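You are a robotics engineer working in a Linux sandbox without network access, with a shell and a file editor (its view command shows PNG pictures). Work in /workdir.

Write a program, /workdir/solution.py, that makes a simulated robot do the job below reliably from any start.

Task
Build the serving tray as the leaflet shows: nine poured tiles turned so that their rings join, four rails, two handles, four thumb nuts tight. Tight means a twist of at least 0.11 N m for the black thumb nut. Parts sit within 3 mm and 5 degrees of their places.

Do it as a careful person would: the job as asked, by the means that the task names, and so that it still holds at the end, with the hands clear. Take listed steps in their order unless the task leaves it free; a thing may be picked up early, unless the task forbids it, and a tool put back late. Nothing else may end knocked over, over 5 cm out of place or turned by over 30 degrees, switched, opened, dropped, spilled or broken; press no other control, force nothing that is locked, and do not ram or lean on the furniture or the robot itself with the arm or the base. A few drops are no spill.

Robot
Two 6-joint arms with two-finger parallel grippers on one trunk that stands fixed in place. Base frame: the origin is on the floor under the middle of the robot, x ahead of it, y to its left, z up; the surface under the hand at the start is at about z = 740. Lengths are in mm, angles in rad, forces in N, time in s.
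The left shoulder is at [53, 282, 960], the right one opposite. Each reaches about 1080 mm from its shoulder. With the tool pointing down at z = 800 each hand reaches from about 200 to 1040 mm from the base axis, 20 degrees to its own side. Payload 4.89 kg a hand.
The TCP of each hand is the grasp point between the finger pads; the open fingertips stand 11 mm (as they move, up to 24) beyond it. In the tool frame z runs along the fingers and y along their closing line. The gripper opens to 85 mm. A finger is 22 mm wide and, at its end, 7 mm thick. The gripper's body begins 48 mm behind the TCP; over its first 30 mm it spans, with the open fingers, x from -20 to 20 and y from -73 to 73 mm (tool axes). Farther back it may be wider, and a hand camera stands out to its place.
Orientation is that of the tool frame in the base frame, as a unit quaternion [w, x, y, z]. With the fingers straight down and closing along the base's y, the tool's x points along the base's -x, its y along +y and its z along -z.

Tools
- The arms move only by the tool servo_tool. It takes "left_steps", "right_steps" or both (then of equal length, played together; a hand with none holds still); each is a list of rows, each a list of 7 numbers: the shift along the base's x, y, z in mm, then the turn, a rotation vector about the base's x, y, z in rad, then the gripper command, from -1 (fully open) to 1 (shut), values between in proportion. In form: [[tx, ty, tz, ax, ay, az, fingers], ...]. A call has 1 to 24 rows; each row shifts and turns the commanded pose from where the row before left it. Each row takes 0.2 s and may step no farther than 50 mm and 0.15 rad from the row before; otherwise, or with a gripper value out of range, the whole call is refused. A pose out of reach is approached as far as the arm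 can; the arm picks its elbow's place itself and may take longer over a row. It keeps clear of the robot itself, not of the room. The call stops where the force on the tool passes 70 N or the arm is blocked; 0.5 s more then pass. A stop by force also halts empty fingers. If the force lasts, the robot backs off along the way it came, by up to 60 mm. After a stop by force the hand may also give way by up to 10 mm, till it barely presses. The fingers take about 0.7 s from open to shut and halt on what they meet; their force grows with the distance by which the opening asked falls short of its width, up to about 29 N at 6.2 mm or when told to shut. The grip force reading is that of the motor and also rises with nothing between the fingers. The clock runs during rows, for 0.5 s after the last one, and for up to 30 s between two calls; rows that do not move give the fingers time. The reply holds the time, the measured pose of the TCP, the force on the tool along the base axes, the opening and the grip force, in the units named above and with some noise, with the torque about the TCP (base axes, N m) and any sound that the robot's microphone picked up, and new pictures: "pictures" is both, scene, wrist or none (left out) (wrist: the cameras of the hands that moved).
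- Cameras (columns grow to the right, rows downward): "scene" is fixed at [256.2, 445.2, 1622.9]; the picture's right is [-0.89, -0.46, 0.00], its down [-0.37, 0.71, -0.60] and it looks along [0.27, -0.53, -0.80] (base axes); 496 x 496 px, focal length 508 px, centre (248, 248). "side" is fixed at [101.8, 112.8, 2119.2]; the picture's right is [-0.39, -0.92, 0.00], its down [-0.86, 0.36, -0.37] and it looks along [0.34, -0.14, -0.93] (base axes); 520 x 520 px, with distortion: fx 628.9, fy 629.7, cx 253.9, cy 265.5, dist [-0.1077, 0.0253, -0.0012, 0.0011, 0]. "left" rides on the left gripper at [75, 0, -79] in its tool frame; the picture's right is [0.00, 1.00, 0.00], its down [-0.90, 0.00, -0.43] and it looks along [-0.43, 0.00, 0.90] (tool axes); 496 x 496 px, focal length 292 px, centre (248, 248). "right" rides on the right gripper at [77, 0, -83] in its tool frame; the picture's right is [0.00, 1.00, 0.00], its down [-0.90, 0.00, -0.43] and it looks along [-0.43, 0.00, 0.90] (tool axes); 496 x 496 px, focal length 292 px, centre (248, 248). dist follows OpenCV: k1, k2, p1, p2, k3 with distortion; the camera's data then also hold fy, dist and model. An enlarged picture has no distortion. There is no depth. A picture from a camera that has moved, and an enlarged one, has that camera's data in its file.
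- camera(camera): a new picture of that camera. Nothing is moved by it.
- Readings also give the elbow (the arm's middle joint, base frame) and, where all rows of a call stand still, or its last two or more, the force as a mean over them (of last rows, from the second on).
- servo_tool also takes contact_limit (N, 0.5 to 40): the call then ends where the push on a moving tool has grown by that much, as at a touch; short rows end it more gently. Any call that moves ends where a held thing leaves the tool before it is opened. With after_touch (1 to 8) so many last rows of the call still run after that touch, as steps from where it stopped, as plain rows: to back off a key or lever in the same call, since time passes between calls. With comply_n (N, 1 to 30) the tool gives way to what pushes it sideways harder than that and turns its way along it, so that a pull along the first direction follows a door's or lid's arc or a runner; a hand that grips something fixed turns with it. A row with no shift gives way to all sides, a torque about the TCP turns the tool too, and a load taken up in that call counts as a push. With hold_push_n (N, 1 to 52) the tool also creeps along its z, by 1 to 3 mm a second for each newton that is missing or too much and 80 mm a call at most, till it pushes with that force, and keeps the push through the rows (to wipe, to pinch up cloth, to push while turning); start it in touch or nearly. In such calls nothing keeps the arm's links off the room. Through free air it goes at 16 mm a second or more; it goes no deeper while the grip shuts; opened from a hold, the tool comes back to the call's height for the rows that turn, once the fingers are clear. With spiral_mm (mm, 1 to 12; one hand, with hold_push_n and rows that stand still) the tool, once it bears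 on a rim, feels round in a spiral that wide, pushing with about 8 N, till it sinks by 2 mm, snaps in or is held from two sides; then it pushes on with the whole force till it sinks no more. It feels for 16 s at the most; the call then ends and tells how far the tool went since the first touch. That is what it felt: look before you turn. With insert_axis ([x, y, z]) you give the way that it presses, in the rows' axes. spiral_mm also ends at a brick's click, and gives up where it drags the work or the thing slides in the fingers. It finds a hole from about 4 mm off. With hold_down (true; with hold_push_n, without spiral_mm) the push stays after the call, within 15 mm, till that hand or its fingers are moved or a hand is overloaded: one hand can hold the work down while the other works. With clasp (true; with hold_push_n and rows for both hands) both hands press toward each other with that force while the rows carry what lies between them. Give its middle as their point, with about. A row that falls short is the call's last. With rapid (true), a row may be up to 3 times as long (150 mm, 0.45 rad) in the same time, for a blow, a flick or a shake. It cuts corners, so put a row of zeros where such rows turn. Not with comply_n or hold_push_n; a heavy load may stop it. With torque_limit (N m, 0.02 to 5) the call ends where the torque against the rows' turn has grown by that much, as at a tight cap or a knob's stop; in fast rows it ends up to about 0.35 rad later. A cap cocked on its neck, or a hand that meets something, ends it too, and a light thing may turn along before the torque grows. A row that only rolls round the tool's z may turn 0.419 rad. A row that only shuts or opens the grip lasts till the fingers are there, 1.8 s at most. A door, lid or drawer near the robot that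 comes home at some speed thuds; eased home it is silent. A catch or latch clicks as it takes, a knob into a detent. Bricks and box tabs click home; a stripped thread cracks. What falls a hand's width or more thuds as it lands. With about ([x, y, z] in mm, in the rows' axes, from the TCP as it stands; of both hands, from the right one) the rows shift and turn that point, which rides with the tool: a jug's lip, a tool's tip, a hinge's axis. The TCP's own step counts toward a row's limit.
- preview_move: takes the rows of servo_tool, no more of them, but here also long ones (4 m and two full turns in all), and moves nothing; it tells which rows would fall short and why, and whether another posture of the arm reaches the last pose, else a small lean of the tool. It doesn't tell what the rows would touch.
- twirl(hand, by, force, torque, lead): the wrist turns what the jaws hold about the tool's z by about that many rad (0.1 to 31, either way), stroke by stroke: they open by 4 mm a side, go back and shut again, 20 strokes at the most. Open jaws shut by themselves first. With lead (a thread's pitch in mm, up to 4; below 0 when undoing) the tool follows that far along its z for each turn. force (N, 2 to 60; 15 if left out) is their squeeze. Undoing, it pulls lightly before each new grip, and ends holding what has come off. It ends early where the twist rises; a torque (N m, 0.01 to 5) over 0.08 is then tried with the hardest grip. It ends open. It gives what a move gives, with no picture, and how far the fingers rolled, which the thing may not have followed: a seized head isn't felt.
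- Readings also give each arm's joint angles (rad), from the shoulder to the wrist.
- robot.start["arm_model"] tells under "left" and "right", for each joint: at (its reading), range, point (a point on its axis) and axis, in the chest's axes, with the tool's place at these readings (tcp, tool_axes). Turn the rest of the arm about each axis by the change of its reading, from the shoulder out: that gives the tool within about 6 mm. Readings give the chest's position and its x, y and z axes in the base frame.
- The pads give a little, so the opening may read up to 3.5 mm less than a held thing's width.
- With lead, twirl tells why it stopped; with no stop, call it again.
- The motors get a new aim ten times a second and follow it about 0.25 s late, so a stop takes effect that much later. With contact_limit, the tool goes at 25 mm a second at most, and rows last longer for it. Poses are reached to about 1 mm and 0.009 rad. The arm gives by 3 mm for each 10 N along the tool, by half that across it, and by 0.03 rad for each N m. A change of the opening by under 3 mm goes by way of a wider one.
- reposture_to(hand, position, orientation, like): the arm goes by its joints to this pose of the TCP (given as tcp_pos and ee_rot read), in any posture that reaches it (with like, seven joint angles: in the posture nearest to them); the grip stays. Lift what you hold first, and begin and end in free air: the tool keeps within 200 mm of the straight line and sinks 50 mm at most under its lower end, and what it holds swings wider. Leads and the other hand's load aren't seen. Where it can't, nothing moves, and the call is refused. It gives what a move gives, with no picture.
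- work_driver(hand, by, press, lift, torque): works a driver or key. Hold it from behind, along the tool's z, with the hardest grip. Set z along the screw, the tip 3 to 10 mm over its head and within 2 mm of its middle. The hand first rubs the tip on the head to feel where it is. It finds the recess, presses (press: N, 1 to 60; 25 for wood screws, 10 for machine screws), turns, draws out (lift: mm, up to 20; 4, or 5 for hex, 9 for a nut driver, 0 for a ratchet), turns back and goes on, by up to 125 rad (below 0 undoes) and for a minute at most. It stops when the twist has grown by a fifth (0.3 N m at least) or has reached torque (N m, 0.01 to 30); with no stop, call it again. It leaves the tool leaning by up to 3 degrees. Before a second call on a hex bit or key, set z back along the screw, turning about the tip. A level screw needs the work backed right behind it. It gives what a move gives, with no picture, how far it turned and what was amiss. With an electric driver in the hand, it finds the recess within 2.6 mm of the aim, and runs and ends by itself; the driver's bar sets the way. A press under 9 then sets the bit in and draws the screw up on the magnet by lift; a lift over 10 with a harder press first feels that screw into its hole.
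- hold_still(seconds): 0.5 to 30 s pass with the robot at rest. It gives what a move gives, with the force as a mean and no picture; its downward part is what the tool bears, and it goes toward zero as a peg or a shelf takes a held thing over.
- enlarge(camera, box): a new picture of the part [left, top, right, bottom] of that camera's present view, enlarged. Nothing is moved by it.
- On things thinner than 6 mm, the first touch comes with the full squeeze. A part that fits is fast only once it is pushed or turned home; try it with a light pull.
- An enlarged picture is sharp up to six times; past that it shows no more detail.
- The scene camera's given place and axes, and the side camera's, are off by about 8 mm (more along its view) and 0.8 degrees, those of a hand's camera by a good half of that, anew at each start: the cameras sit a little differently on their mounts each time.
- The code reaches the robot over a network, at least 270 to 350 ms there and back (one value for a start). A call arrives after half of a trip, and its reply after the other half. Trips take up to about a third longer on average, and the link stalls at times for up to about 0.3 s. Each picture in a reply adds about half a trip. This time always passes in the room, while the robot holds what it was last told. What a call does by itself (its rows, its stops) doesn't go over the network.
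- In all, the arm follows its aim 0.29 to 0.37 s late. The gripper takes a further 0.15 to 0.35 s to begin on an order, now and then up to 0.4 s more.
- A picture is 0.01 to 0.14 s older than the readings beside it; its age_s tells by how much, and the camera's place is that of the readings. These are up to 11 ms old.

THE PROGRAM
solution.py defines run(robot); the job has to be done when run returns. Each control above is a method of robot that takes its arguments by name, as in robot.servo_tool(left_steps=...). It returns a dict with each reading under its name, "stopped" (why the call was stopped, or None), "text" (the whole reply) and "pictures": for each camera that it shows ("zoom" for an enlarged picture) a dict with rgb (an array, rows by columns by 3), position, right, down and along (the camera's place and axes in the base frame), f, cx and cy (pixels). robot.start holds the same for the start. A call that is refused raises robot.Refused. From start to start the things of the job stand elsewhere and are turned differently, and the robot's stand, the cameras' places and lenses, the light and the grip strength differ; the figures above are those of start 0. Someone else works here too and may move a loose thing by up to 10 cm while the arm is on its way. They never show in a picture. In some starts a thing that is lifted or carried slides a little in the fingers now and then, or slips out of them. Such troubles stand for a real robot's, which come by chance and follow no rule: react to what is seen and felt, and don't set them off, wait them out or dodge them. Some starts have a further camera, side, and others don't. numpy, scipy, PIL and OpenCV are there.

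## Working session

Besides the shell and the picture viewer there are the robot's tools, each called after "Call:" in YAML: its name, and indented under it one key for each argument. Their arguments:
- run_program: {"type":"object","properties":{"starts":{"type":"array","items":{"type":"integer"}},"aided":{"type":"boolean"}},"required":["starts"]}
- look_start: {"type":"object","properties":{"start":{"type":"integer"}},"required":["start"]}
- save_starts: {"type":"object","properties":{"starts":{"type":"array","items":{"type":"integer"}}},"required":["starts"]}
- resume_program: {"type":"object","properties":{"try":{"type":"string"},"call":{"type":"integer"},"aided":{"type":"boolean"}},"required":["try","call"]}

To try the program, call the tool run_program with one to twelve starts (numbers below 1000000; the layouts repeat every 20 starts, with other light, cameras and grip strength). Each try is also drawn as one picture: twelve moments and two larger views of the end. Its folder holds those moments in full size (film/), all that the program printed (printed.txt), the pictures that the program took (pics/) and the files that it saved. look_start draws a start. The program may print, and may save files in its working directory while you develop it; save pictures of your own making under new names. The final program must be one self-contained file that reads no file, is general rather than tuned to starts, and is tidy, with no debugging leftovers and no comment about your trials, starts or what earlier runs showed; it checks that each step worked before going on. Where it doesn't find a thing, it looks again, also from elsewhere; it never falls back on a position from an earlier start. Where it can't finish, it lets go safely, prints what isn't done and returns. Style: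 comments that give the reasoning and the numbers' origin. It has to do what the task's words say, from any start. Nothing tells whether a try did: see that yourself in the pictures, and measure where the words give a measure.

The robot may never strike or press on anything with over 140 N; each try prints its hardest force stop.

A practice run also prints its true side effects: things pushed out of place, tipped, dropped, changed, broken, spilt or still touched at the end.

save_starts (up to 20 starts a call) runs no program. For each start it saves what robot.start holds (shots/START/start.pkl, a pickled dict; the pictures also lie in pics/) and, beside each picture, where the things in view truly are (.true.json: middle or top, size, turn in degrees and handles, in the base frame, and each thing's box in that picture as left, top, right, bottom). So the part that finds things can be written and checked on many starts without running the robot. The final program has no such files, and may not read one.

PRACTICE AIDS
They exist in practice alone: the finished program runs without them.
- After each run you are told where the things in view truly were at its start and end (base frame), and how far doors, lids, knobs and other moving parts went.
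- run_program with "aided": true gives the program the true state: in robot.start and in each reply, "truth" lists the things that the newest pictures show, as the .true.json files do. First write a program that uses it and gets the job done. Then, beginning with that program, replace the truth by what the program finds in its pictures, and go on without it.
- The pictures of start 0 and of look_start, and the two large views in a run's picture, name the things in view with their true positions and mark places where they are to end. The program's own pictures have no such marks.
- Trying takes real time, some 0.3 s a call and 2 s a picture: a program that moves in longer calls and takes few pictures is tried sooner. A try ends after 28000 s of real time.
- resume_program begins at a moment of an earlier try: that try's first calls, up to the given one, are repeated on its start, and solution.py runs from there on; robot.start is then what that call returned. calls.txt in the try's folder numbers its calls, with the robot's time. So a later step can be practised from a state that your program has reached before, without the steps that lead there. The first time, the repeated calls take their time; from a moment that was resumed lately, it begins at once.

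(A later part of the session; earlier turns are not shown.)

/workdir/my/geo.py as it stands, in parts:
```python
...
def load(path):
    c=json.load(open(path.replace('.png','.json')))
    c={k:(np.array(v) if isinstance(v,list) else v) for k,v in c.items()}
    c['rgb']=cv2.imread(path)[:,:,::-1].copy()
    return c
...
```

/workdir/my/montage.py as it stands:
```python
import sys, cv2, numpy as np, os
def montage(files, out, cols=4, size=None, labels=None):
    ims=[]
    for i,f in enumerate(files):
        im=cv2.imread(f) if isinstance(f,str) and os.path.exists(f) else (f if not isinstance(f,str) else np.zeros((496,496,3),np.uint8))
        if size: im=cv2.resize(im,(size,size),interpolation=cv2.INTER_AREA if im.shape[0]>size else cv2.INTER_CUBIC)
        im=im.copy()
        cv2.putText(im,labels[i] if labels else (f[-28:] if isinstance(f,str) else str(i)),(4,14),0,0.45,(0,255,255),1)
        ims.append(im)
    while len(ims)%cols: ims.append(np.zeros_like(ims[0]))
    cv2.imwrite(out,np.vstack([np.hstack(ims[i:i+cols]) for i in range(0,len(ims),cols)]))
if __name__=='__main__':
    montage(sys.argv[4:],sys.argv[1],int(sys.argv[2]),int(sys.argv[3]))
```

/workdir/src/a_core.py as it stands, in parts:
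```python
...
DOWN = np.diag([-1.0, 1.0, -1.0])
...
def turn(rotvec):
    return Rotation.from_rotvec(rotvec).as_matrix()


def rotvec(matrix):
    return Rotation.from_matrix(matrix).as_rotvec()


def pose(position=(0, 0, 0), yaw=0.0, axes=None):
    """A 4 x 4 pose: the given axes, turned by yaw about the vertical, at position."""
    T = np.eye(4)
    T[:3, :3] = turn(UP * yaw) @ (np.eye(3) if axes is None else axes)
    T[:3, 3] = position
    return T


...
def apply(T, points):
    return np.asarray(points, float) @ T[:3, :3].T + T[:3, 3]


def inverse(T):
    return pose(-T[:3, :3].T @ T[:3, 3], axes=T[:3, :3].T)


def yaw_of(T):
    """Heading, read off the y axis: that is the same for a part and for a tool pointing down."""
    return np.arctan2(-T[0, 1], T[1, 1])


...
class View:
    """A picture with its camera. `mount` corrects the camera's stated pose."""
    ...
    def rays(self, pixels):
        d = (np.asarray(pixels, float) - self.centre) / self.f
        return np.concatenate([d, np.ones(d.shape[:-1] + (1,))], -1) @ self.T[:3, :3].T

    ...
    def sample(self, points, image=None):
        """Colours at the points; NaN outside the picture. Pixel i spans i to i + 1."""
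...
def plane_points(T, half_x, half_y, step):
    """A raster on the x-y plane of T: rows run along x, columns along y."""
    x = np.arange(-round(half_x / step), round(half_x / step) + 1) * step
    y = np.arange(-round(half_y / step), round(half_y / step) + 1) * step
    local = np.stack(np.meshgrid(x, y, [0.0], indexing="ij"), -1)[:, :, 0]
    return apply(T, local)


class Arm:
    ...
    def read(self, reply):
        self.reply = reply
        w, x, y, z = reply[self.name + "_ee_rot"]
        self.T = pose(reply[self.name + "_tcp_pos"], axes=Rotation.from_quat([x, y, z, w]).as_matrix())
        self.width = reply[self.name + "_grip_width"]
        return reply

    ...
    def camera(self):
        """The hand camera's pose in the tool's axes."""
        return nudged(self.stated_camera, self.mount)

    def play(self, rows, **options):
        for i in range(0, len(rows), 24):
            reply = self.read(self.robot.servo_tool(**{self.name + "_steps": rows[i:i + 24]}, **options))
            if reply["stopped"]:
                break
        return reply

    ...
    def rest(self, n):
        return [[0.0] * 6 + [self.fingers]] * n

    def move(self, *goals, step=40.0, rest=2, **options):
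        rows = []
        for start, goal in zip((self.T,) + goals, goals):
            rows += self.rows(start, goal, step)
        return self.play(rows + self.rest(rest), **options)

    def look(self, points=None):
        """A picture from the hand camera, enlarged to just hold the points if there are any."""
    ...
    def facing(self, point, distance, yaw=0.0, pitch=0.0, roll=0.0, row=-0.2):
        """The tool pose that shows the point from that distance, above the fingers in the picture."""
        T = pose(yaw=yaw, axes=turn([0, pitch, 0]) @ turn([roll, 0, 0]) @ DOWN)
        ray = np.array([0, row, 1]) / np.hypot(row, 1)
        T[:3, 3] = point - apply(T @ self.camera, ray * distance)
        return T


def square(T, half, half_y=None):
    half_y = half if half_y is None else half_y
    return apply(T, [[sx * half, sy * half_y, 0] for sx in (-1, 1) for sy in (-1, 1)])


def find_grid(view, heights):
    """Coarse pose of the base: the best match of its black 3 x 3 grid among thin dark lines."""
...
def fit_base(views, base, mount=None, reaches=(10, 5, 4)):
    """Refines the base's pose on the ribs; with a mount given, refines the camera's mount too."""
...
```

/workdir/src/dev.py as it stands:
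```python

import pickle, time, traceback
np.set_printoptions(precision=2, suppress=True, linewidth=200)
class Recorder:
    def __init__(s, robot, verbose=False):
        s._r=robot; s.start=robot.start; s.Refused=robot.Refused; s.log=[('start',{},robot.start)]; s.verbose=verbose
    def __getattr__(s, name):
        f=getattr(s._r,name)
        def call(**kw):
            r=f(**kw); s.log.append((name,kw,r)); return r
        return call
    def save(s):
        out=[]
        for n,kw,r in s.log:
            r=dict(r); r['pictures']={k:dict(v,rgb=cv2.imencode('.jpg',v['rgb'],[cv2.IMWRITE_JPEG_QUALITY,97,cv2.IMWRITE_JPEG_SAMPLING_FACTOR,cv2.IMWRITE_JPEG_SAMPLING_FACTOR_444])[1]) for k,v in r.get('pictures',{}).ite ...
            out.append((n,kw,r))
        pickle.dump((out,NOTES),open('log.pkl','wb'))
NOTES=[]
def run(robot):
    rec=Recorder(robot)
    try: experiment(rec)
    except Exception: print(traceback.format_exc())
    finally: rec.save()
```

```bash
cd /workdir; cat > src/x2.py <<'E'

def calibrate(arm, base):
    views=[]
    for yaw,pitch,roll,dist in ((0,0,0,250),(-60,25,0,230),(0,10,20,240),(60,-12,0,250),(30,25,-15,220)):
        arm.move(arm.facing(base[:3,3],dist,*np.radians([yaw*arm.side,pitch,roll*arm.side])))
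        views.append(arm.look(square(base,88)))
    base,arm.mount,n=fit_base(views,base,arm.mount,(16,8,4,4))
    print('CAL',arm.name,base[:3,3],np.degrees(yaw_of(base)),arm.mount*[1,1,1,57.3,57.3,57.3],n,'cam',arm.camera[:3,3])
    return base
def experiment(robot):
    L,R=Arm(robot,'left'),Arm(robot,'right')
    L.move(pose([450,480,1000],axes=DOWN))
    R.move(R.facing(np.array([620,0,750.]),380,0,0.3))
    s,base=find_grid(R.look(),(750,))
    base=calibrate(R,base)
    def shot(arm,P,half,dist,yaw,pitch,name):
        arm.move(arm.facing(np.array(P,float),dist,np.radians(yaw),np.radians(pitch)))
        arm.look(square(pose(P),half)); NOTES.append((name,arm.name,len(robot.log)-1))
    S=apply(base,[-89.5,-89.5,10])
    for yaw,pitch in((0,-35),(70,-35),(0,25)): shot(R,S,18,170,yaw,pitch,'stud')
    for yaw,pitch in((0,-25),(60,-25),(0,14)): shot(R,[738,-410,745],15,170,yaw,pitch,'nut')
    for P in ([548,-435],[570,-322],[615,-228],[700,-215],[478,-235],[385,-283]): shot(R,P+[750],42,190,0,14,'tile')
    shot(R,[570,-322,750],42,190,50,-30,'tile')
    for yaw,pitch in((0,-30),(0,14)): shot(R,[765,-170,750],100,260,yaw,pitch,'handle')
    for P,yaw in (([850,-250,800],0),([900,-250,850],50),([900,-450,800],0)):
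        R.move(R.facing(np.array(P,float),420,np.radians(yaw),-.2)); R.look(); NOTES.append(('leaf','right',len(robot.log)-1))
    arm=R; P=np.array([560,-60,830.]); arm.move(pose(P,axes=DOWN))
    def st(d,n=1,rest=2):
        arm.play([list(map(float,d))+[-1]]*n+arm.rest(rest)); return np.r_[arm.T[:3,3]-P,rotvec(arm.T[:3,:3]@DOWN)*1000].round(1)
    for i in range(2): print('zero',st([0]*6))
    for d in ([.3,0,0,0,0,0],)*6+([-.3,0,0,0,0,0],)*6+([0,.5,0,0,0,0],)*3+([0,-.5,0,0,0,0],)*3+([0,0,0,0,0,.004],)*3+([0,0,0,0,0,-.004],)*3: print(d,st(d))
    for i in range(4):
        print('down',st([0,0,-4,0,0,0],5)); print('zero',st([0]*6)); print('up',st([0,0,20,0,0,0]))
    R.move(pose([450,-480,1000],axes=DOWN)); base2=calibrate(L,base)
    for P in ([510,135,748],[520,190,748]):
        for yaw,pitch in((0,-30),(-60,-30),(0,14)): shot(L,P,25,170,yaw,pitch,'rail')
    shot(L,[600,150,750],105,260,-80,14,'rails')
    for yaw,pitch in((0,-30),(-50,-20),(0,14)): shot(L,[738,135,743],25,170,yaw,pitch,'handle end')
    for P,yaw in (([850,100,800],0),([900,150,850],-50)):
        L.move(L.facing(np.array(P,float),420,np.radians(yaw),-.2)); L.look(); NOTES.append(('leaf','left',len(robot.log)-1))
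    NOTES.append(dict(base=base,left=L.mount,right=R.mount))
E
cat src/a_core.py src/dev.py src/x2.py > solution.py
```

```text
(no output)
```

Call:
run_program:
  starts: [0]

```text
start 0: the program ran to its end; ended at 215 s after 123 calls; force stops 0; side effects: none; picture: runs/006_start0/film.png
truly, at the start (base frame, mm): 
truly, at the end (base frame, mm): 
CAL right [579.41 -55.32 752.67] 2.107243293150537 [ 0.47  0.47 -1.37 -0.23  0.36 -0.12] 48 cam [ 76.67   0.28 -84.54]
zero [ 1.3 -0.5  0.1 -4.   4.  -4. ]
zero [ 1.3 -0.5  0.1 -4.   4.  -4. ]
[0.3, 0, 0, 0, 0, 0] [ 1.3 -0.5  0.1 -4.   2.  -4. ]
[0.3, 0, 0, 0, 0, 0] [ 1.3 -0.5  0.1 -4.   4.  -4. ]
[0.3, 0, 0, 0, 0, 0] [ 1.3 -0.5  0.1 -4.   2.  -4. ]
[0.3, 0, 0, 0, 0, 0] [ 0.7  0.4  0.  -4.   4.  -4. ]
[0.3, 0, 0, 0, 0, 0] [ 0.7  0.4  0.1 -4.   2.  -4. ]
[0.3, 0, 0, 0, 0, 0] [ 0.   1.3  0.1 -4.   4.  -4. ]
[-0.3, 0, 0, 0, 0, 0] [ 0.   1.3  0.2 -4.   4.  -4. ]
[-0.3, 0, 0, 0, 0, 0] [ 0.   1.3  0.2 -4.   2.  -4. ]
[-0.3, 0, 0, 0, 0, 0] [-0.7  1.1  0.1 -4.   4.  -4. ]
[-0.3, 0, 0, 0, 0, 0] [-0.7  1.1  0.2 -4.   4.  -4. ]
[-0.3, 0, 0, 0, 0, 0] [-0.7  1.1  0.2 -4.   4.  -4. ]
[-0.3, 0, 0, 0, 0, 0] [-0.7  1.1  0.1 -4.   4.  -4. ]
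[0, 0.5, 0, 0, 0, 0] [-0.7  1.1  0.1 -4.   4.  -4. ]
[0, 0.5, 0, 0, 0, 0] [-1.1  1.8 -0.2 -4.   4.  -4. ]
[0, 0.5, 0, 0, 0, 0] [-0.3  2.2 -0.1 -4.   4.  -4. ]
[0, -0.5, 0, 0, 0, 0] [-0.3  2.1 -0.1 -4.   4.  -4. ]
[0, -0.5, 0, 0, 0, 0] [-1.2  1.6  0.2 -4.   2.  -4. ]
[0, -0.5, 0, 0, 0, 0] [-1.3  1.6  0.1 -4.   4.  -4. ]
[0, 0, 0, 0, 0, 0.004] [-0.8  1.2  0.1 -4.   4.   6. ]
[0, 0, 0, 0, 0, 0.004] [-0.8  1.1  0.1 -4.   4.   6. ]
[0, 0, 0, 0, 0, 0.004] [-0.8  1.1  0.1 -4.   4.   6. ]
[0, 0, 0, 0, 0, -0.004] [-0.8  1.1  0.1 -4.   4.   6. ]
[0, 0, 0, 0, 0, -0.004] [-0.8  1.1  0.1 -4.   4.   6. ]
[0, 0, 0, 0, 0, -0.004] [-0.7  0.8 -1.3 -4.   4.  -6. ]
down [ -1.4   1.7 -20.6  -4.    4.   -4. ]
zero [ -1.5   1.7 -20.6  -4.    4.   -4. ]
up [-1.7  1.7 -0.3 -4.   4.  -4. ]
down [ -1.    1.3 -19.8  -4.    4.   -4. ]
zero [ -1.1   1.3 -19.8  -4.    4.   -4. ]
up [-0.8  1.8  1.2 -4.   4.  -6. ]
down [ -0.5   0.9 -20.3  -4.    4.   -6. ]
zero [ -0.5   0.9 -20.3  -4.    4.   -4. ]
up [-1.2  0.9 -1.6 -4.   4.  -4. ]
down [ -0.8   0.5 -19.9  -4.    4.   -4. ]
zero [ -0.8   0.5 -19.9  -4.    4.   -4. ]
up [-1.1  0.3  0.1 -4.   4.  -4. ]
CAL left [579.34 -55.12 752.83] 2.4809147338069764 [  0.9    2.76 -15.98   0.43  -0.23   0.  ] 48 cam [ 78.98   1.   -94.61]
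```

```bash
cd /workdir; cat > my/lg.py <<'E'
import pickle, cv2, numpy as np, sys, glob
sys.path.insert(0,'/workdir/my')
from montage import montage
np.set_printoptions(precision=2, suppress=True, linewidth=200)
def loadlog(run):
    log,notes=pickle.load(open(f'/workdir/runs/{run}/log.pkl','rb'))
    return log,notes
def pic(log,i,name=None):
    ps=log[i][2]['pictures']; p=ps[name] if name else list(ps.values())[0]
    return dict(p,rgb=cv2.imdecode(p['rgb'],1))
def bgr(a): return np.ascontiguousarray(np.clip(np.nan_to_num(a),0,255).astype(np.uint8)[:,:,::-1])
E
python3 - <<'E'
import sys; sys.path.insert(0,'my')
from lg import *
log,notes=loadlog('006_start0')
print([(n[0],n[2]) for n in notes[:-1]])
ids=[n[2] for n in notes[:-1] if n[0] in('stud','nut','handle','handle end')]+[n[2] for n in notes[:-1] if n[0]=='tile'][-1:]
montage([bgr(pic(log,i)['rgb']*1.3) for i in ids],'my/m1.png',4,496,[str(i) for i in ids])
E
```

```text
[('stud', 15), ('stud', 17), ('stud', 19), ('nut', 21), ('nut', 23), ('nut', 25), ('tile', 27), ('tile', 29), ('tile', 31), ('tile', 33), ('tile', 35), ('tile', 37), ('tile', 39), ('handle', 41), ('handle', 43), ('leaf', 45), ('leaf', 47), ('leaf', 49), ('rail', 101), ('rail', 103), ('rail', 105), ('rail', 107), ('rail', 109), ('rail', 111), ('rails', 113), ('handle end', 115), ('handle end', 117), ('handle end', 119), ('leaf', 121), ('leaf', 123)]
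```

View /workdir/my/m1.png

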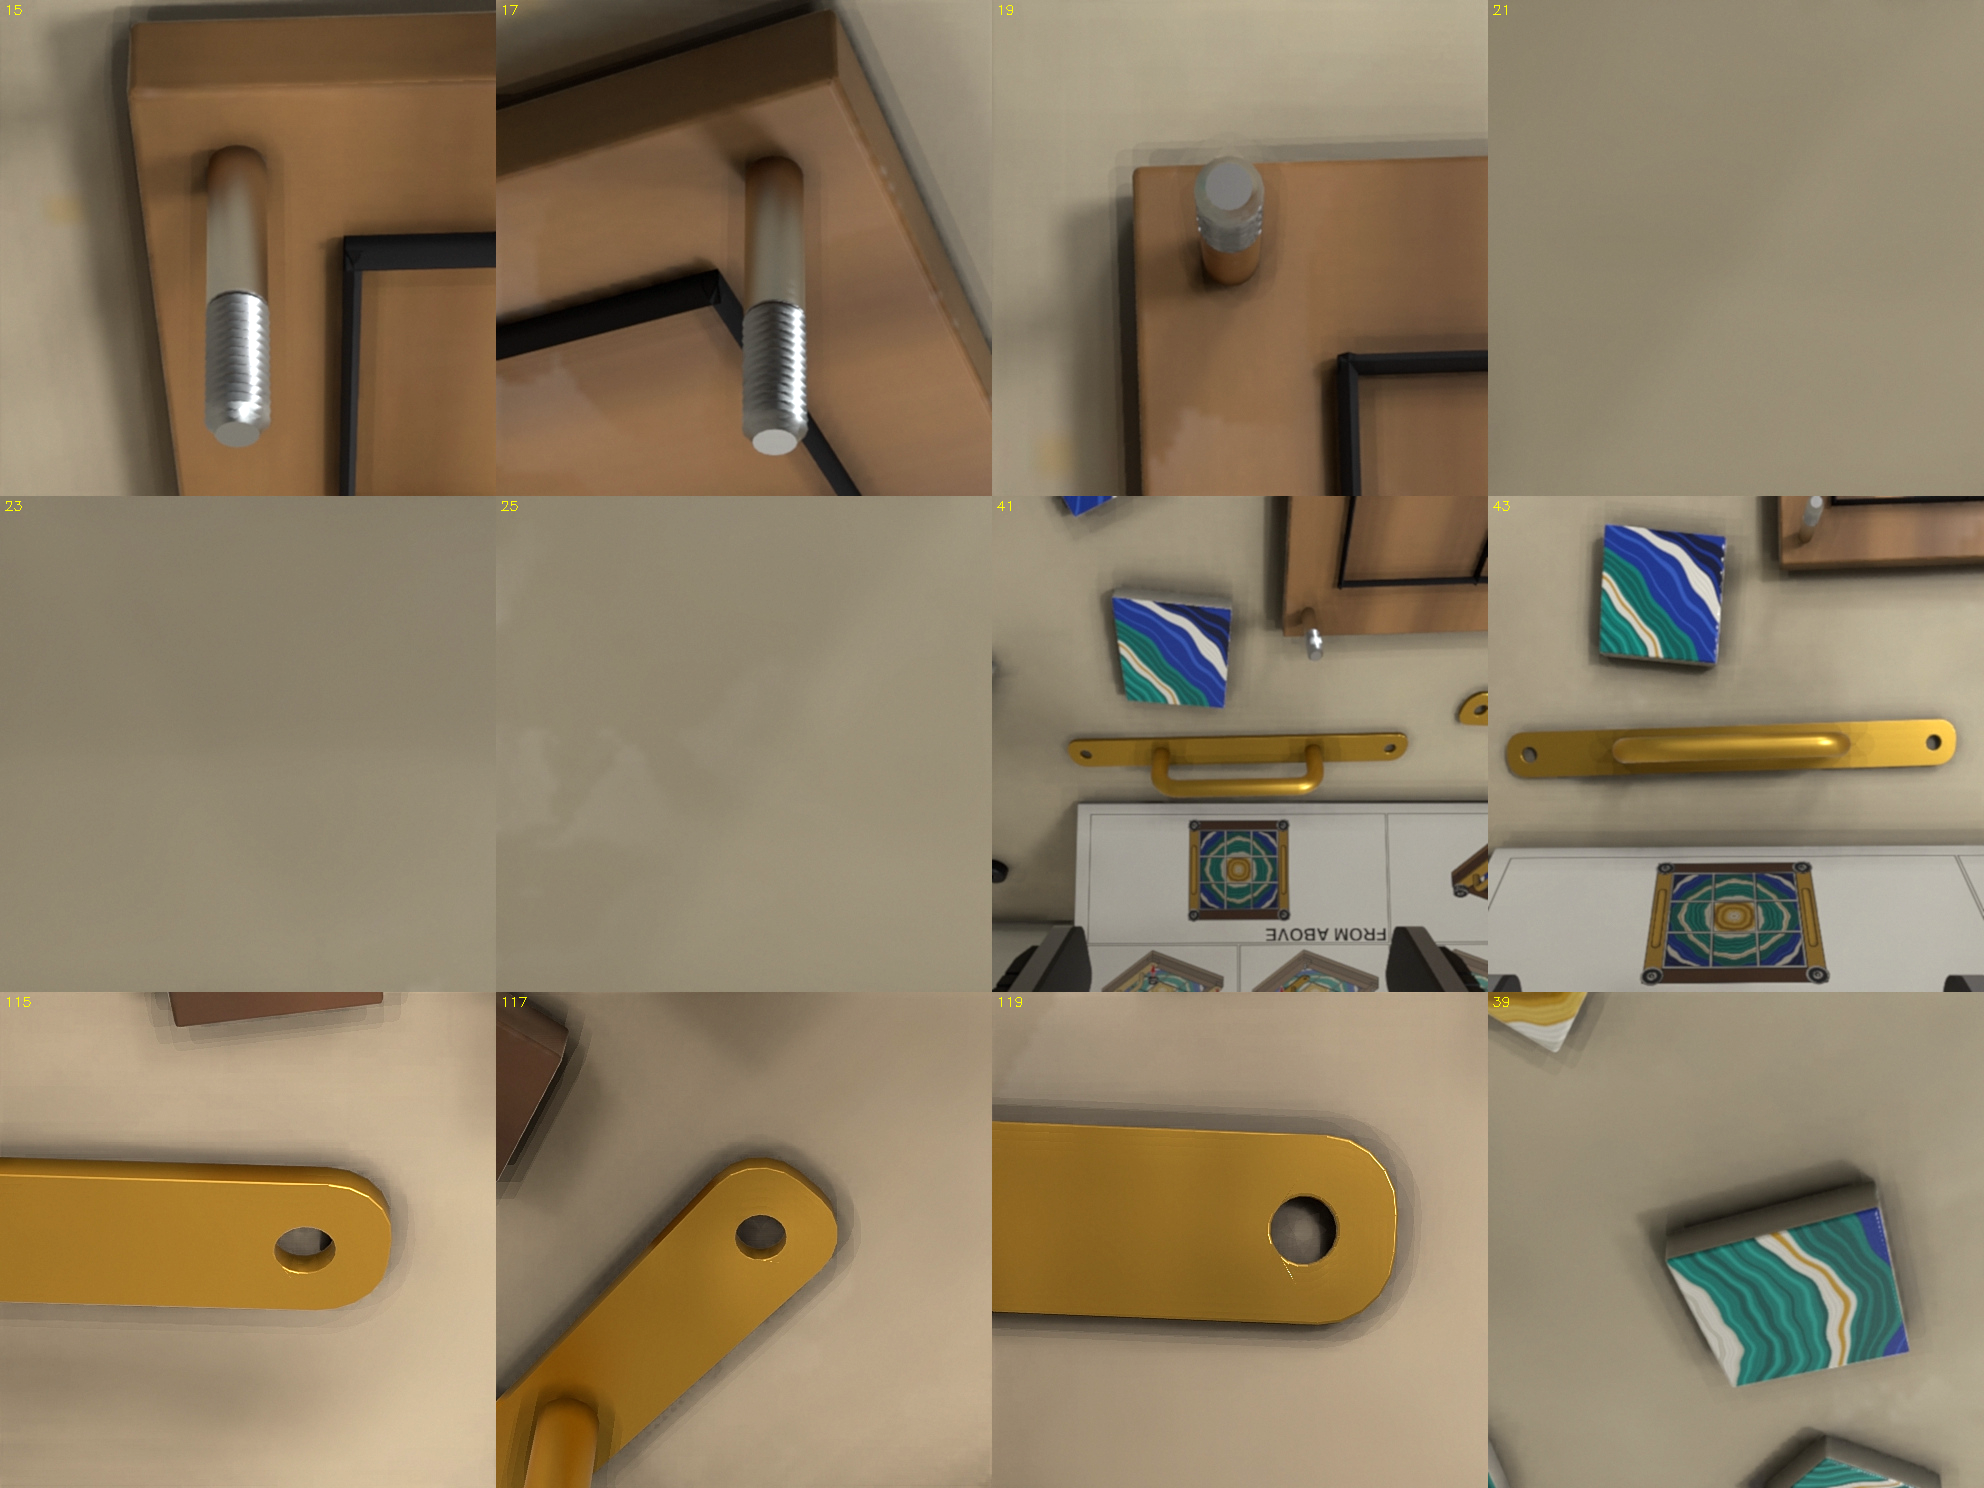

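```bash
cd /workdir; cat >> my/lg.py <<'E'
def ortho(view,T,hx,hy,step,grid=5,gain=1.3,label=''):
    from a_core import plane_points
    im=bgr(view.sample(plane_points(T,hx,hy,step))*gain)
    n0=round(hx/step); n1=round(hy/step); ov=im.copy()
    if grid:
        for k in np.arange(-int(hx/grid),int(hx/grid)+1)*grid:
            r=int(round(n0+k/step)); cv2.line(ov,(0,r),(im.shape[1],r),(255,255,0),1); cv2.putText(im,f'{k:g}',(2,r-2),0,.35,(255,255,0),1)
        for k in np.arange(-int(hy/grid),int(hy/grid)+1)*grid:
            c=int(round(n1+k/step)); cv2.line(ov,(c,0),(c,im.shape[0]),(255,255,0),1); cv2.putText(im,f'{k:g}',(c+2,im.shape[0]-3),0,.35,(255,255,0),1)
        im=cv2.addWeighted(im,.75,ov,.25,0)
    cv2.putText(im,label,(30,14),0,.45,(0,255,255),1)
    return im
def grid(ims,out,cols):
    h=max(i.shape[0] for i in ims); w=max(i.shape[1] for i in ims)
    ims=[cv2.copyMakeBorder(i,0,h-i.shape[0],0,w-i.shape[1],0) for i in ims]
    while len(ims)%cols: ims.append(np.zeros_like(ims[0]))
    cv2.imwrite(out,np.vstack([np.hstack(ims[i:i+cols]) for i in range(0,len(ims),cols)]))
sys.path.insert(0,'/workdir/src')
E
python3 - <<'E'
import sys; sys.path.insert(0,'my')
from lg import *
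from a_core import *
log,notes=loadlog('006_start0'); N=notes[-1]; base=N['base']
V=lambda i,h: View(pic(log,i),N[h])
def tri(obs):
    A=np.zeros((3,3)); b=np.zeros(3)
    for v,uv in obs:
        r=v.rays(np.array(uv,float)); r/=np.linalg.norm(r); M=np.eye(3)-np.outer(r,r); A+=M; b+=M@v.eye
    return np.linalg.solve(A,b)
iB=inverse(base)
print('stud tip',apply(iB,tri([(V(15,'right'),(237.5,434)),(V(17,'right'),(775-496+.5,442)),(V(19,'right'),(1229-992+.5,187))])))
print('corner',apply(iB,tri([(V(15,'right'),(131,93)),(V(17,'right'),(835-496+.5,77)),(V(19,'right'),(1134-992+.5,168))])))
print('corner low',apply(iB,tri([(V(15,'right'),(131,22)),(V(17,'right'),(835-496+.5,9))])))
ims=[]
# vertical plane through the stud
S=base@pose([-89.5,-89.5,15])
for i in (15,17):
    v=V(i,'right'); d=v.eye-S[:3,3]; a=np.arctan2(d[1],d[0])
    ims.append(ortho(v,pose(S[:3,3],a,axes=np.array([[0,0,1],[0,1,0],[-1,0,0.]])),22,22,.09,label='stud z-15'))
ims.append(ortho(V(19,'right'),base@pose([-89.5,-89.5,0]),22,22,.09))
T=pose([738,135,743]); ims.append(ortho(V(119,'left'),T,22,22,.09,label='743')); ims.append(ortho(V(115,'left'),T,22,22,.09))
ims.append(ortho(V(29,'right'),pose([570,-322,750]),40,40,.165))
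T=pose([510,135,748]); ims+=[ortho(V(i,'left'),T,22,22,.09,label='748') for i in (101,105)]
T=pose([520,190,756]); ims+=[ortho(V(i,'left'),T,22,22,.09,label='756') for i in (107,111)]
T=pose([765,-170,743]); ims+=[ortho(V(i,'right'),T,110,110,.45,grid=20) for i in (43,)]
T=pose([600,150,756]); ims+=[ortho(V(113,'left'),T,110,110,.45,grid=20)]
grid(ims,'my/m1.png',4)
E
```

```text
stud tip [-91.12 -90.63  31.18]
corner [-100.82 -100.35   -1.11]
corner low [-101.   -100.42  -10.15]
```

View /workdir/my/m1.png

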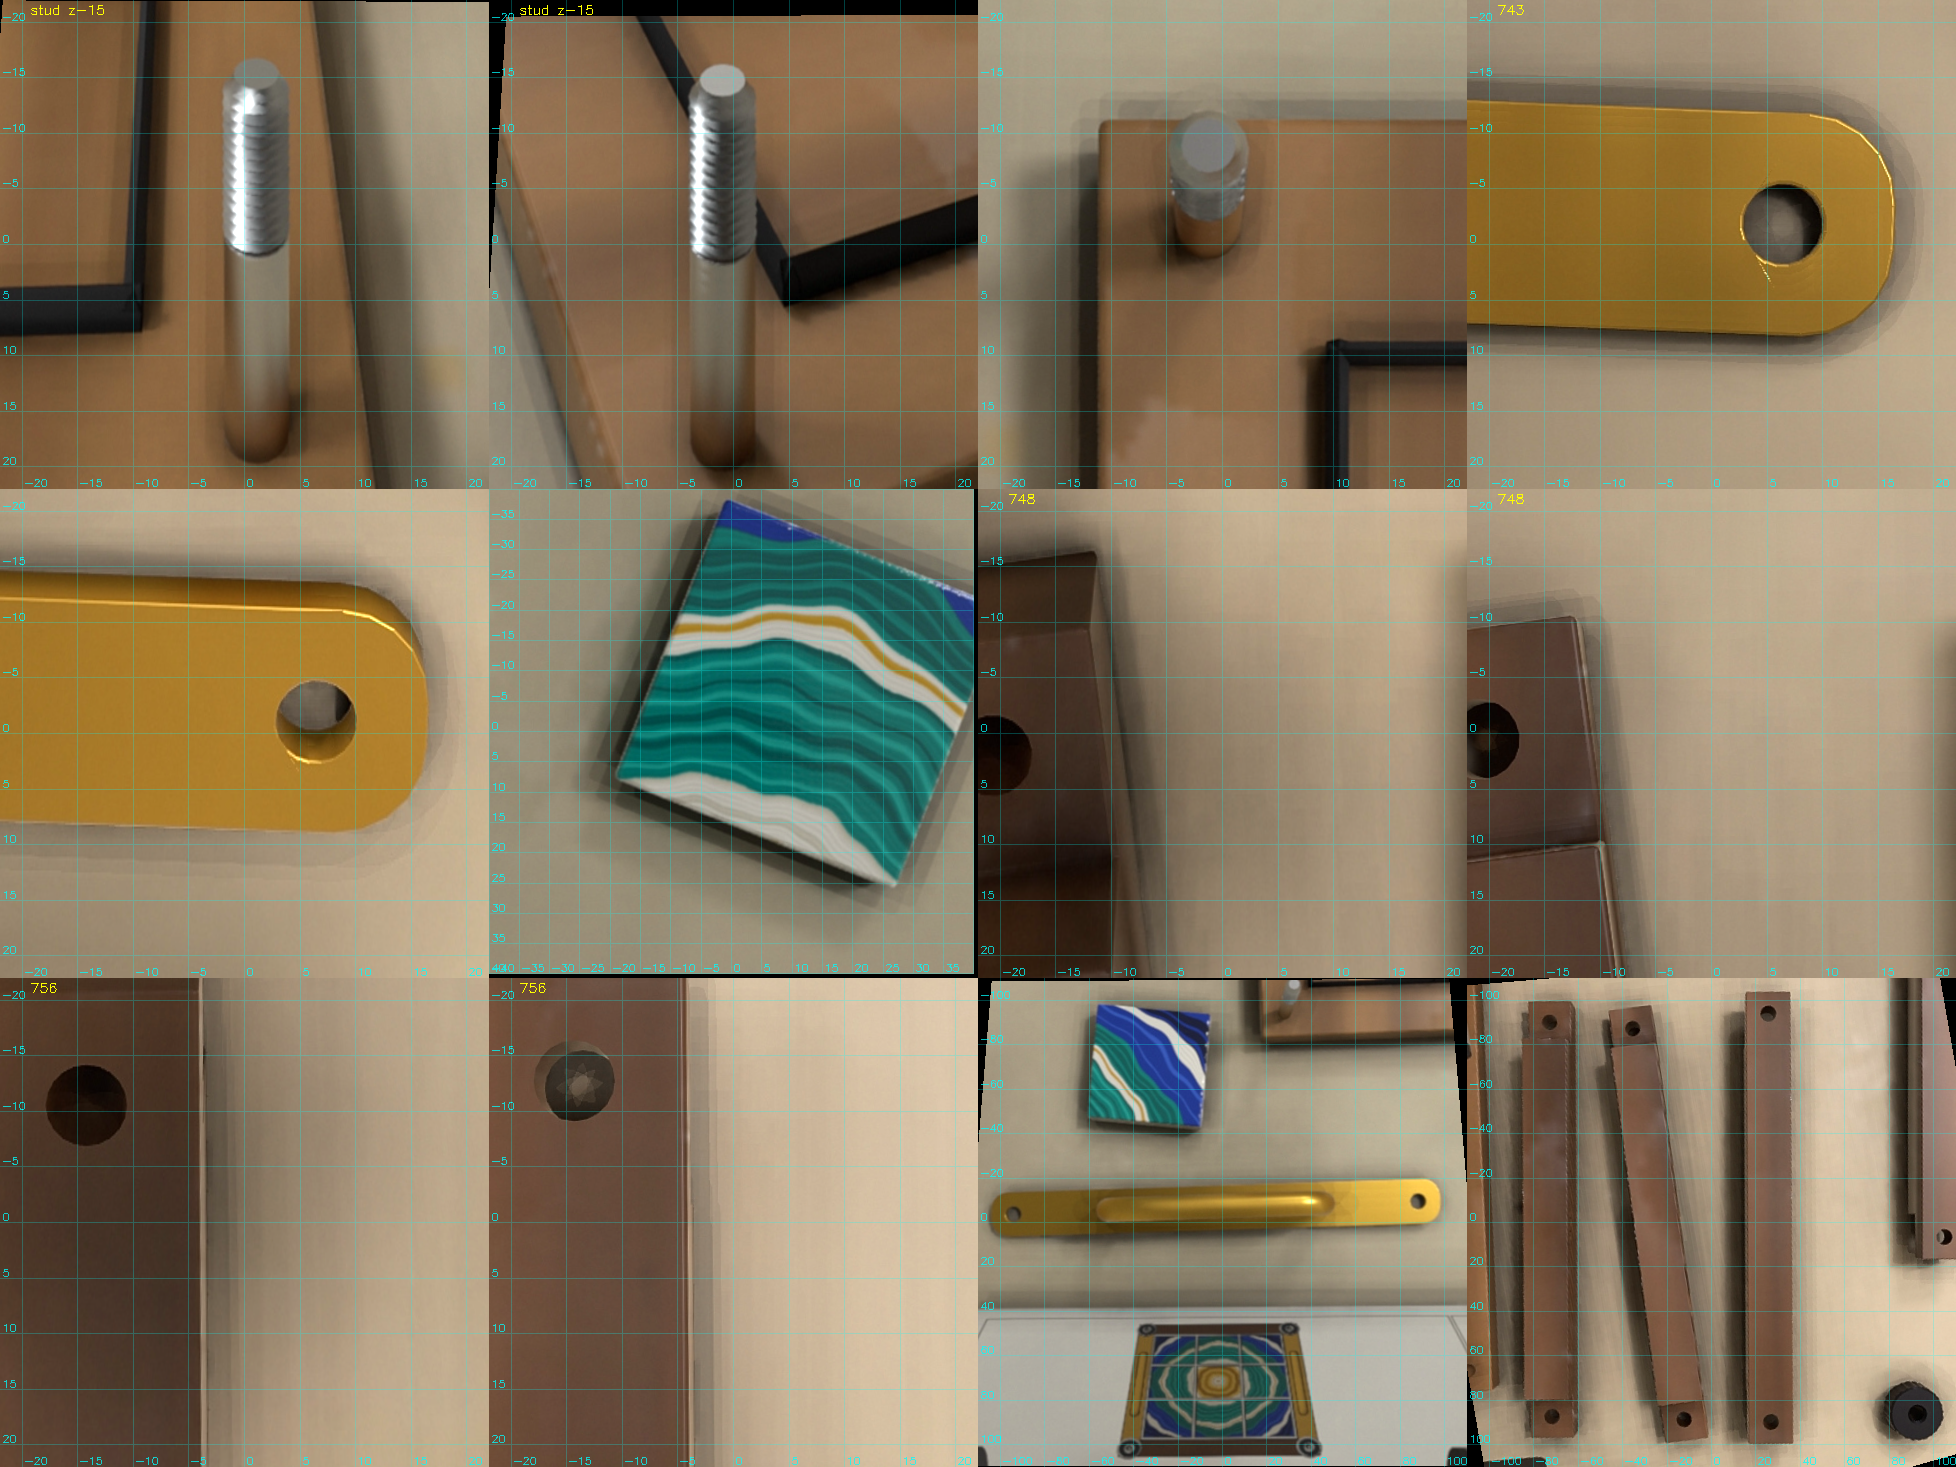

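```bash
cd /workdir; cat > src/x3.py <<'E'

def experiment(robot):
    L,R=Arm(robot,'left'),Arm(robot,'right')
    arm=R; P=np.array([560,-60,830.]); arm.move(pose(P,axes=DOWN))
    cmd=np.zeros(6)
    def st(tag,ds,rest=2,**kw):
        nonlocal cmd
        for d in ds: cmd=cmd+np.array(d)*[1,1,1,1000,1000,1000]
        r=arm.play([list(map(float,d))+[-1]for d in ds]+arm.rest(rest),**kw)
        NOTES.append((tag,cmd.copy(),np.r_[arm.T[:3,3]-P,rotvec(arm.T[:3,:3]@DOWN)*1000],r['right_joint angles'],r['time_s']))
    st('0',[[0]*6])
    for i in range(25): st('A',[[0,.2,0,0,0,0]])
    for i in range(25): st('A',[[0,-.2,0,0,0,0]])
    for i in range(25): st('Az',[[0,0,-.2,0,0,0]])
    for i in range(15): st('Ar',[[0,0,0,0,0,.002]])
    for i in range(15): st('Ar',[[0,0,0,0,0,-.002]])
    for i in range(20): st('B',[[0,0,10,0,0,0]]); st('B',[[0,0,-10,0,0,0]])
    for i in range(20): st('C',[[5,5,5,.02,.02,.02],[-5,-5,-5,-.02,-.02,-.02]])
    for i in range(10): st('D',[[0,0,-1,0,0,0]]*10,contact_limit=5); st('D',[[0,0,10,0,0,0]])
    for i in range(6):
        arm.read(robot.hold_still(seconds=3)); NOTES.append(('H',cmd.copy(),np.r_[arm.T[:3,3]-P,rotvec(arm.T[:3,:3]@DOWN)*1000],arm.reply['right_joint angles'],arm.reply['time_s']))
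    for i in range(10): st('E',[[60*(-1)**i/2,40*(-1)**i,0,0,0,0]]*3)
    for i in range(10): st('F',[[0,0,0,0,0,.1],[0,0,0,0,0,-.1]])
    for i in range(10): st('G',[[0,0,.01,0,0,0]],rest=8)
E
cat src/a_core.py src/dev.py src/x3.py > solution.py
```

```text
(no output)
```

Call:
run_program:
  starts: [0,2]

```text
start 0: the program ran to its end; ended at 400 s after 223 calls; force stops 0; side effects: none; picture: runs/007_start0/film.png
truly, at the start (base frame, mm): 
truly, at the end (base frame, mm):

start 2: the program ran to its end; ended at 407 s after 223 calls; force stops 0; side effects: none; picture: runs/007_start2/film.png
truly, at the start (base frame, mm): 
truly, at the end (base frame, mm):
```

```bash
cd /workdir; python3 -c "import matplotlib; print(matplotlib.__version__)"; cat >> my/lg.py <<'E'
def plot(series,h=150,w=1500,lim=None,label='',marks=()):
    im=np.full((h,w,3),255,np.uint8); series=[np.asarray(s,float) for s in series]
    lo,hi=lim or (min(s.min() for s in series),max(s.max() for s in series))
    Y=lambda v:(h-8-(np.asarray(v)-lo)/(hi-lo+1e-9)*(h-16)).astype(int); n=len(series[0]); X=(50+np.arange(n)*(w-60)/max(n-1,1)).astype(int)
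    for v in np.linspace(lo,hi,5): cv2.line(im,(50,int(Y(v))),(w,int(Y(v))),(220,220,220),1); cv2.putText(im,f'{v:.3g}',(2,int(Y(v))+3),0,.35,(0,0,0),1)
    for i,t in marks: cv2.line(im,(X[i],0),(X[i],h),(200,200,0),1); cv2.putText(im,t,(X[i]+2,h-2),0,.4,(0,0,0),1)
    for s,c in zip(series,[(0,0,255),(0,150,0),(255,0,0),(0,0,0)]):
        p=np.stack([X,Y(s)],1).astype(np.int32); cv2.polylines(im,[p],False,c,1)
        for q in p: cv2.circle(im,tuple(map(int,q)),2,c,-1)
    cv2.putText(im,label,(60,12),0,.45,(0,0,0),1); return im
E
python3 - <<'E'
import sys; sys.path.insert(0,'my')
from lg import *
from a_core import *
log,notes=loadlog('007_start0')
M=log[0][2]['arm_model']['right']; chest=np.array(log[0][2]['chest position'])
def fk(q):
    T=np.eye(4)
    for a,p,ax,v in zip(M['at'],M['point'],M['axis'],q):
        Rm=turn(np.array(ax)*(v-a)); T=T@pose(np.array(p)-Rm@p,axes=Rm)
    return pose(chest)@T@pose(M['tcp'],axes=np.array(M['tool_axes']).T)
def ik(x,q0):
    T=pose(np.array([560,-60,830.])+x[:3],axes=turn(x[3:]/1000)@DOWN)
    def e(q):
        F=fk(q); return np.r_[F[:3,3]-T[:3,3],rotvec(F[:3,:3]@T[:3,:3].T)*300,q[2]]
    return least_squares(e,q0).x
tags=[n[0] for n in notes]; marks=[(i,t) for i,t in enumerate(tags) if i==0 or t!=tags[i-1]]
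E=np.array([n[2]-n[1] for n in notes])
Q=np.array([ik(n[2],n[3])-ik(n[1],n[3]) for n in notes])*1000
Q2=np.array([n[3]-ik(n[1],n[3]) for n in notes])*1000
ims=[plot(E.T[:3],h=220,label='xyz err',marks=marks,lim=(-3,3)),plot(E.T[3:],label='rot err',marks=marks)]
for j in (0,1,3,4,5,6): ims.append(plot([Q[:,j],Q2[:,j]],h=120,label=f'joint {j} (red from tcp, green reading)',marks=marks))
log,notes=loadlog('007_start2'); E=np.array([n[2]-n[1] for n in notes])
ims+=[plot(E.T[:3],h=220,label='start 2 xyz err',marks=marks,lim=(-3,3))]
cv2.imwrite('my/m1.png',np.vstack(ims))
E
```

```text
Traceback (most recent call last):
  File "<string>", line 1, in <module>
    import matplotlib; print(matplotlib.__version__)
    ^^^^^^^^^^^^^^^^^
ModuleNotFoundError: No module named 'matplotlib'
```

View /workdir/my/m1.png

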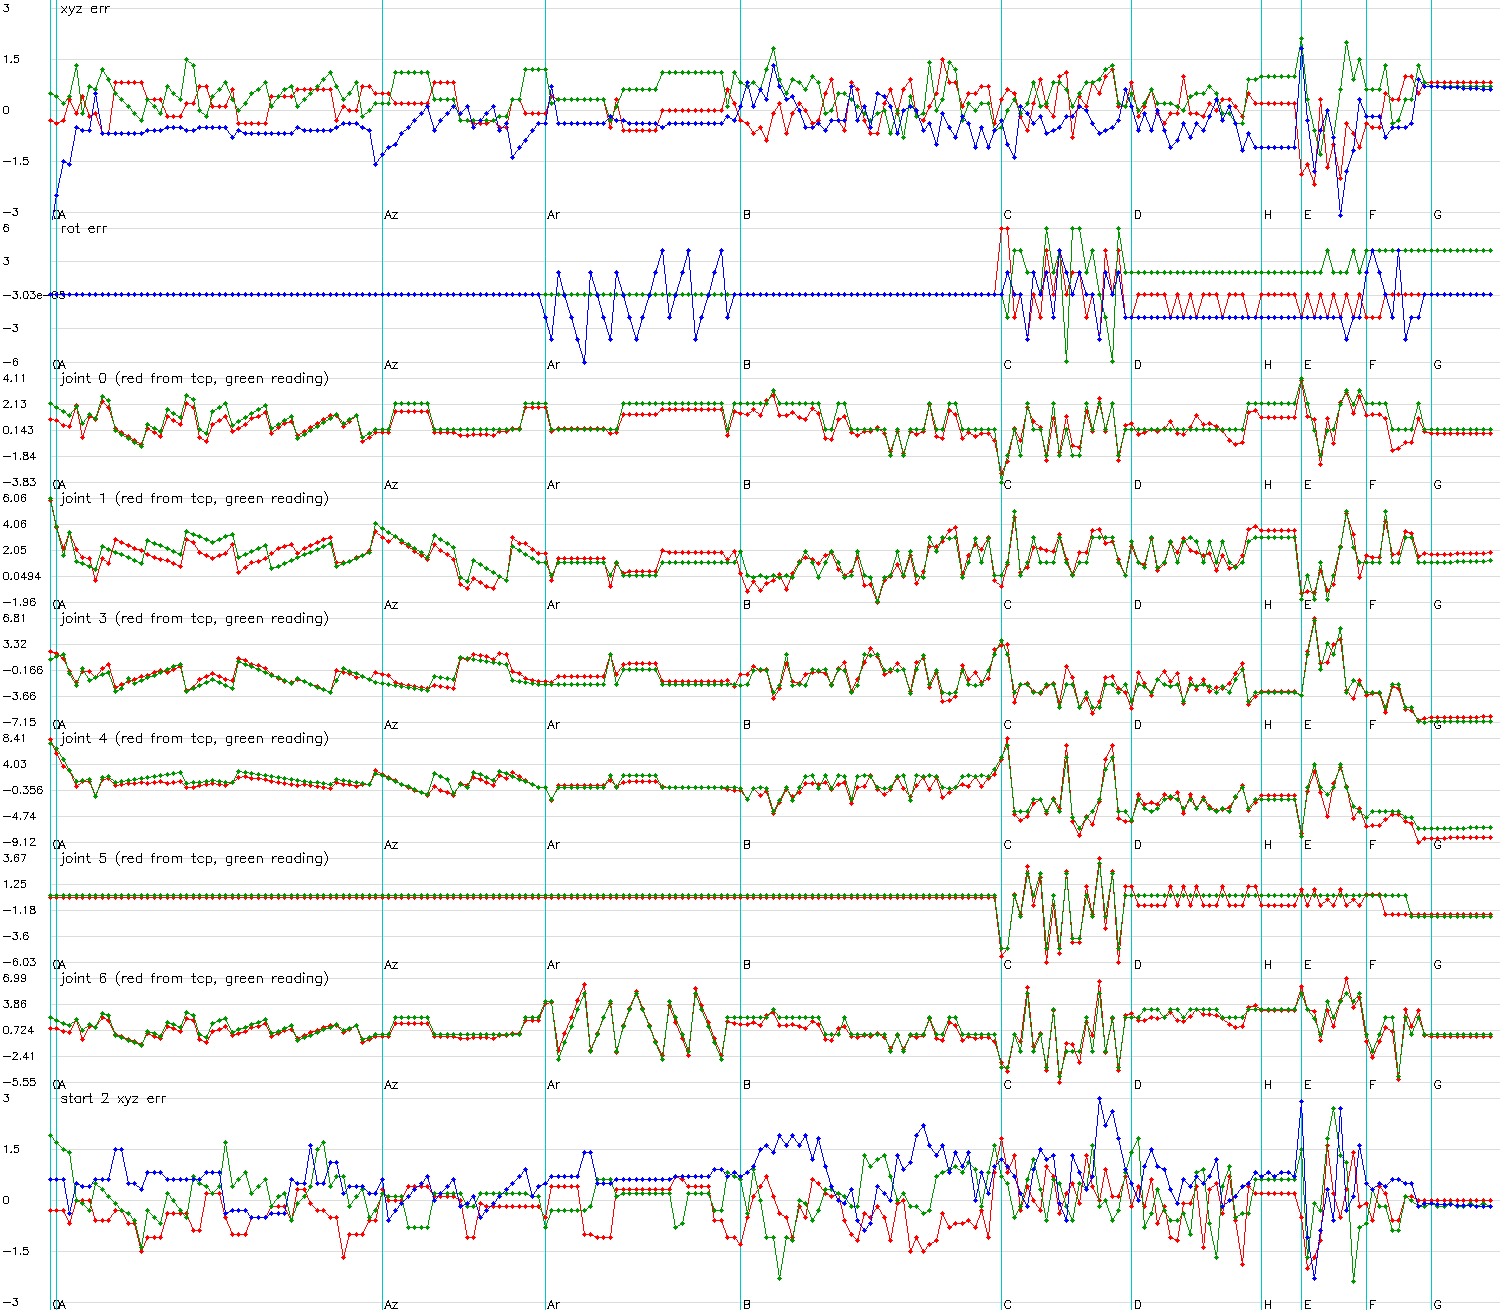

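```bash
cd /workdir; python3 - <<'E'
import sys; sys.path.insert(0,'my')
from lg import *
log,notes=loadlog('006_start0')
ims=[]
for i in (45,47,49,121,123):
    im=bgr(pic(log,i)['rgb']*1.4); im=cv2.resize(im,None,fx=1.25,fy=1.25,interpolation=cv2.INTER_CUBIC); cv2.putText(im,str(i),(4,14),0,.5,(0,255,255),1); ims.append(im)
ims.append(cv2.resize(bgr(pic(log,0,'scene')['rgb']*1.4),None,fx=1.25,fy=1.25))
grid(ims,'my/m1.png',3)
E
```

```text
(no output)
```

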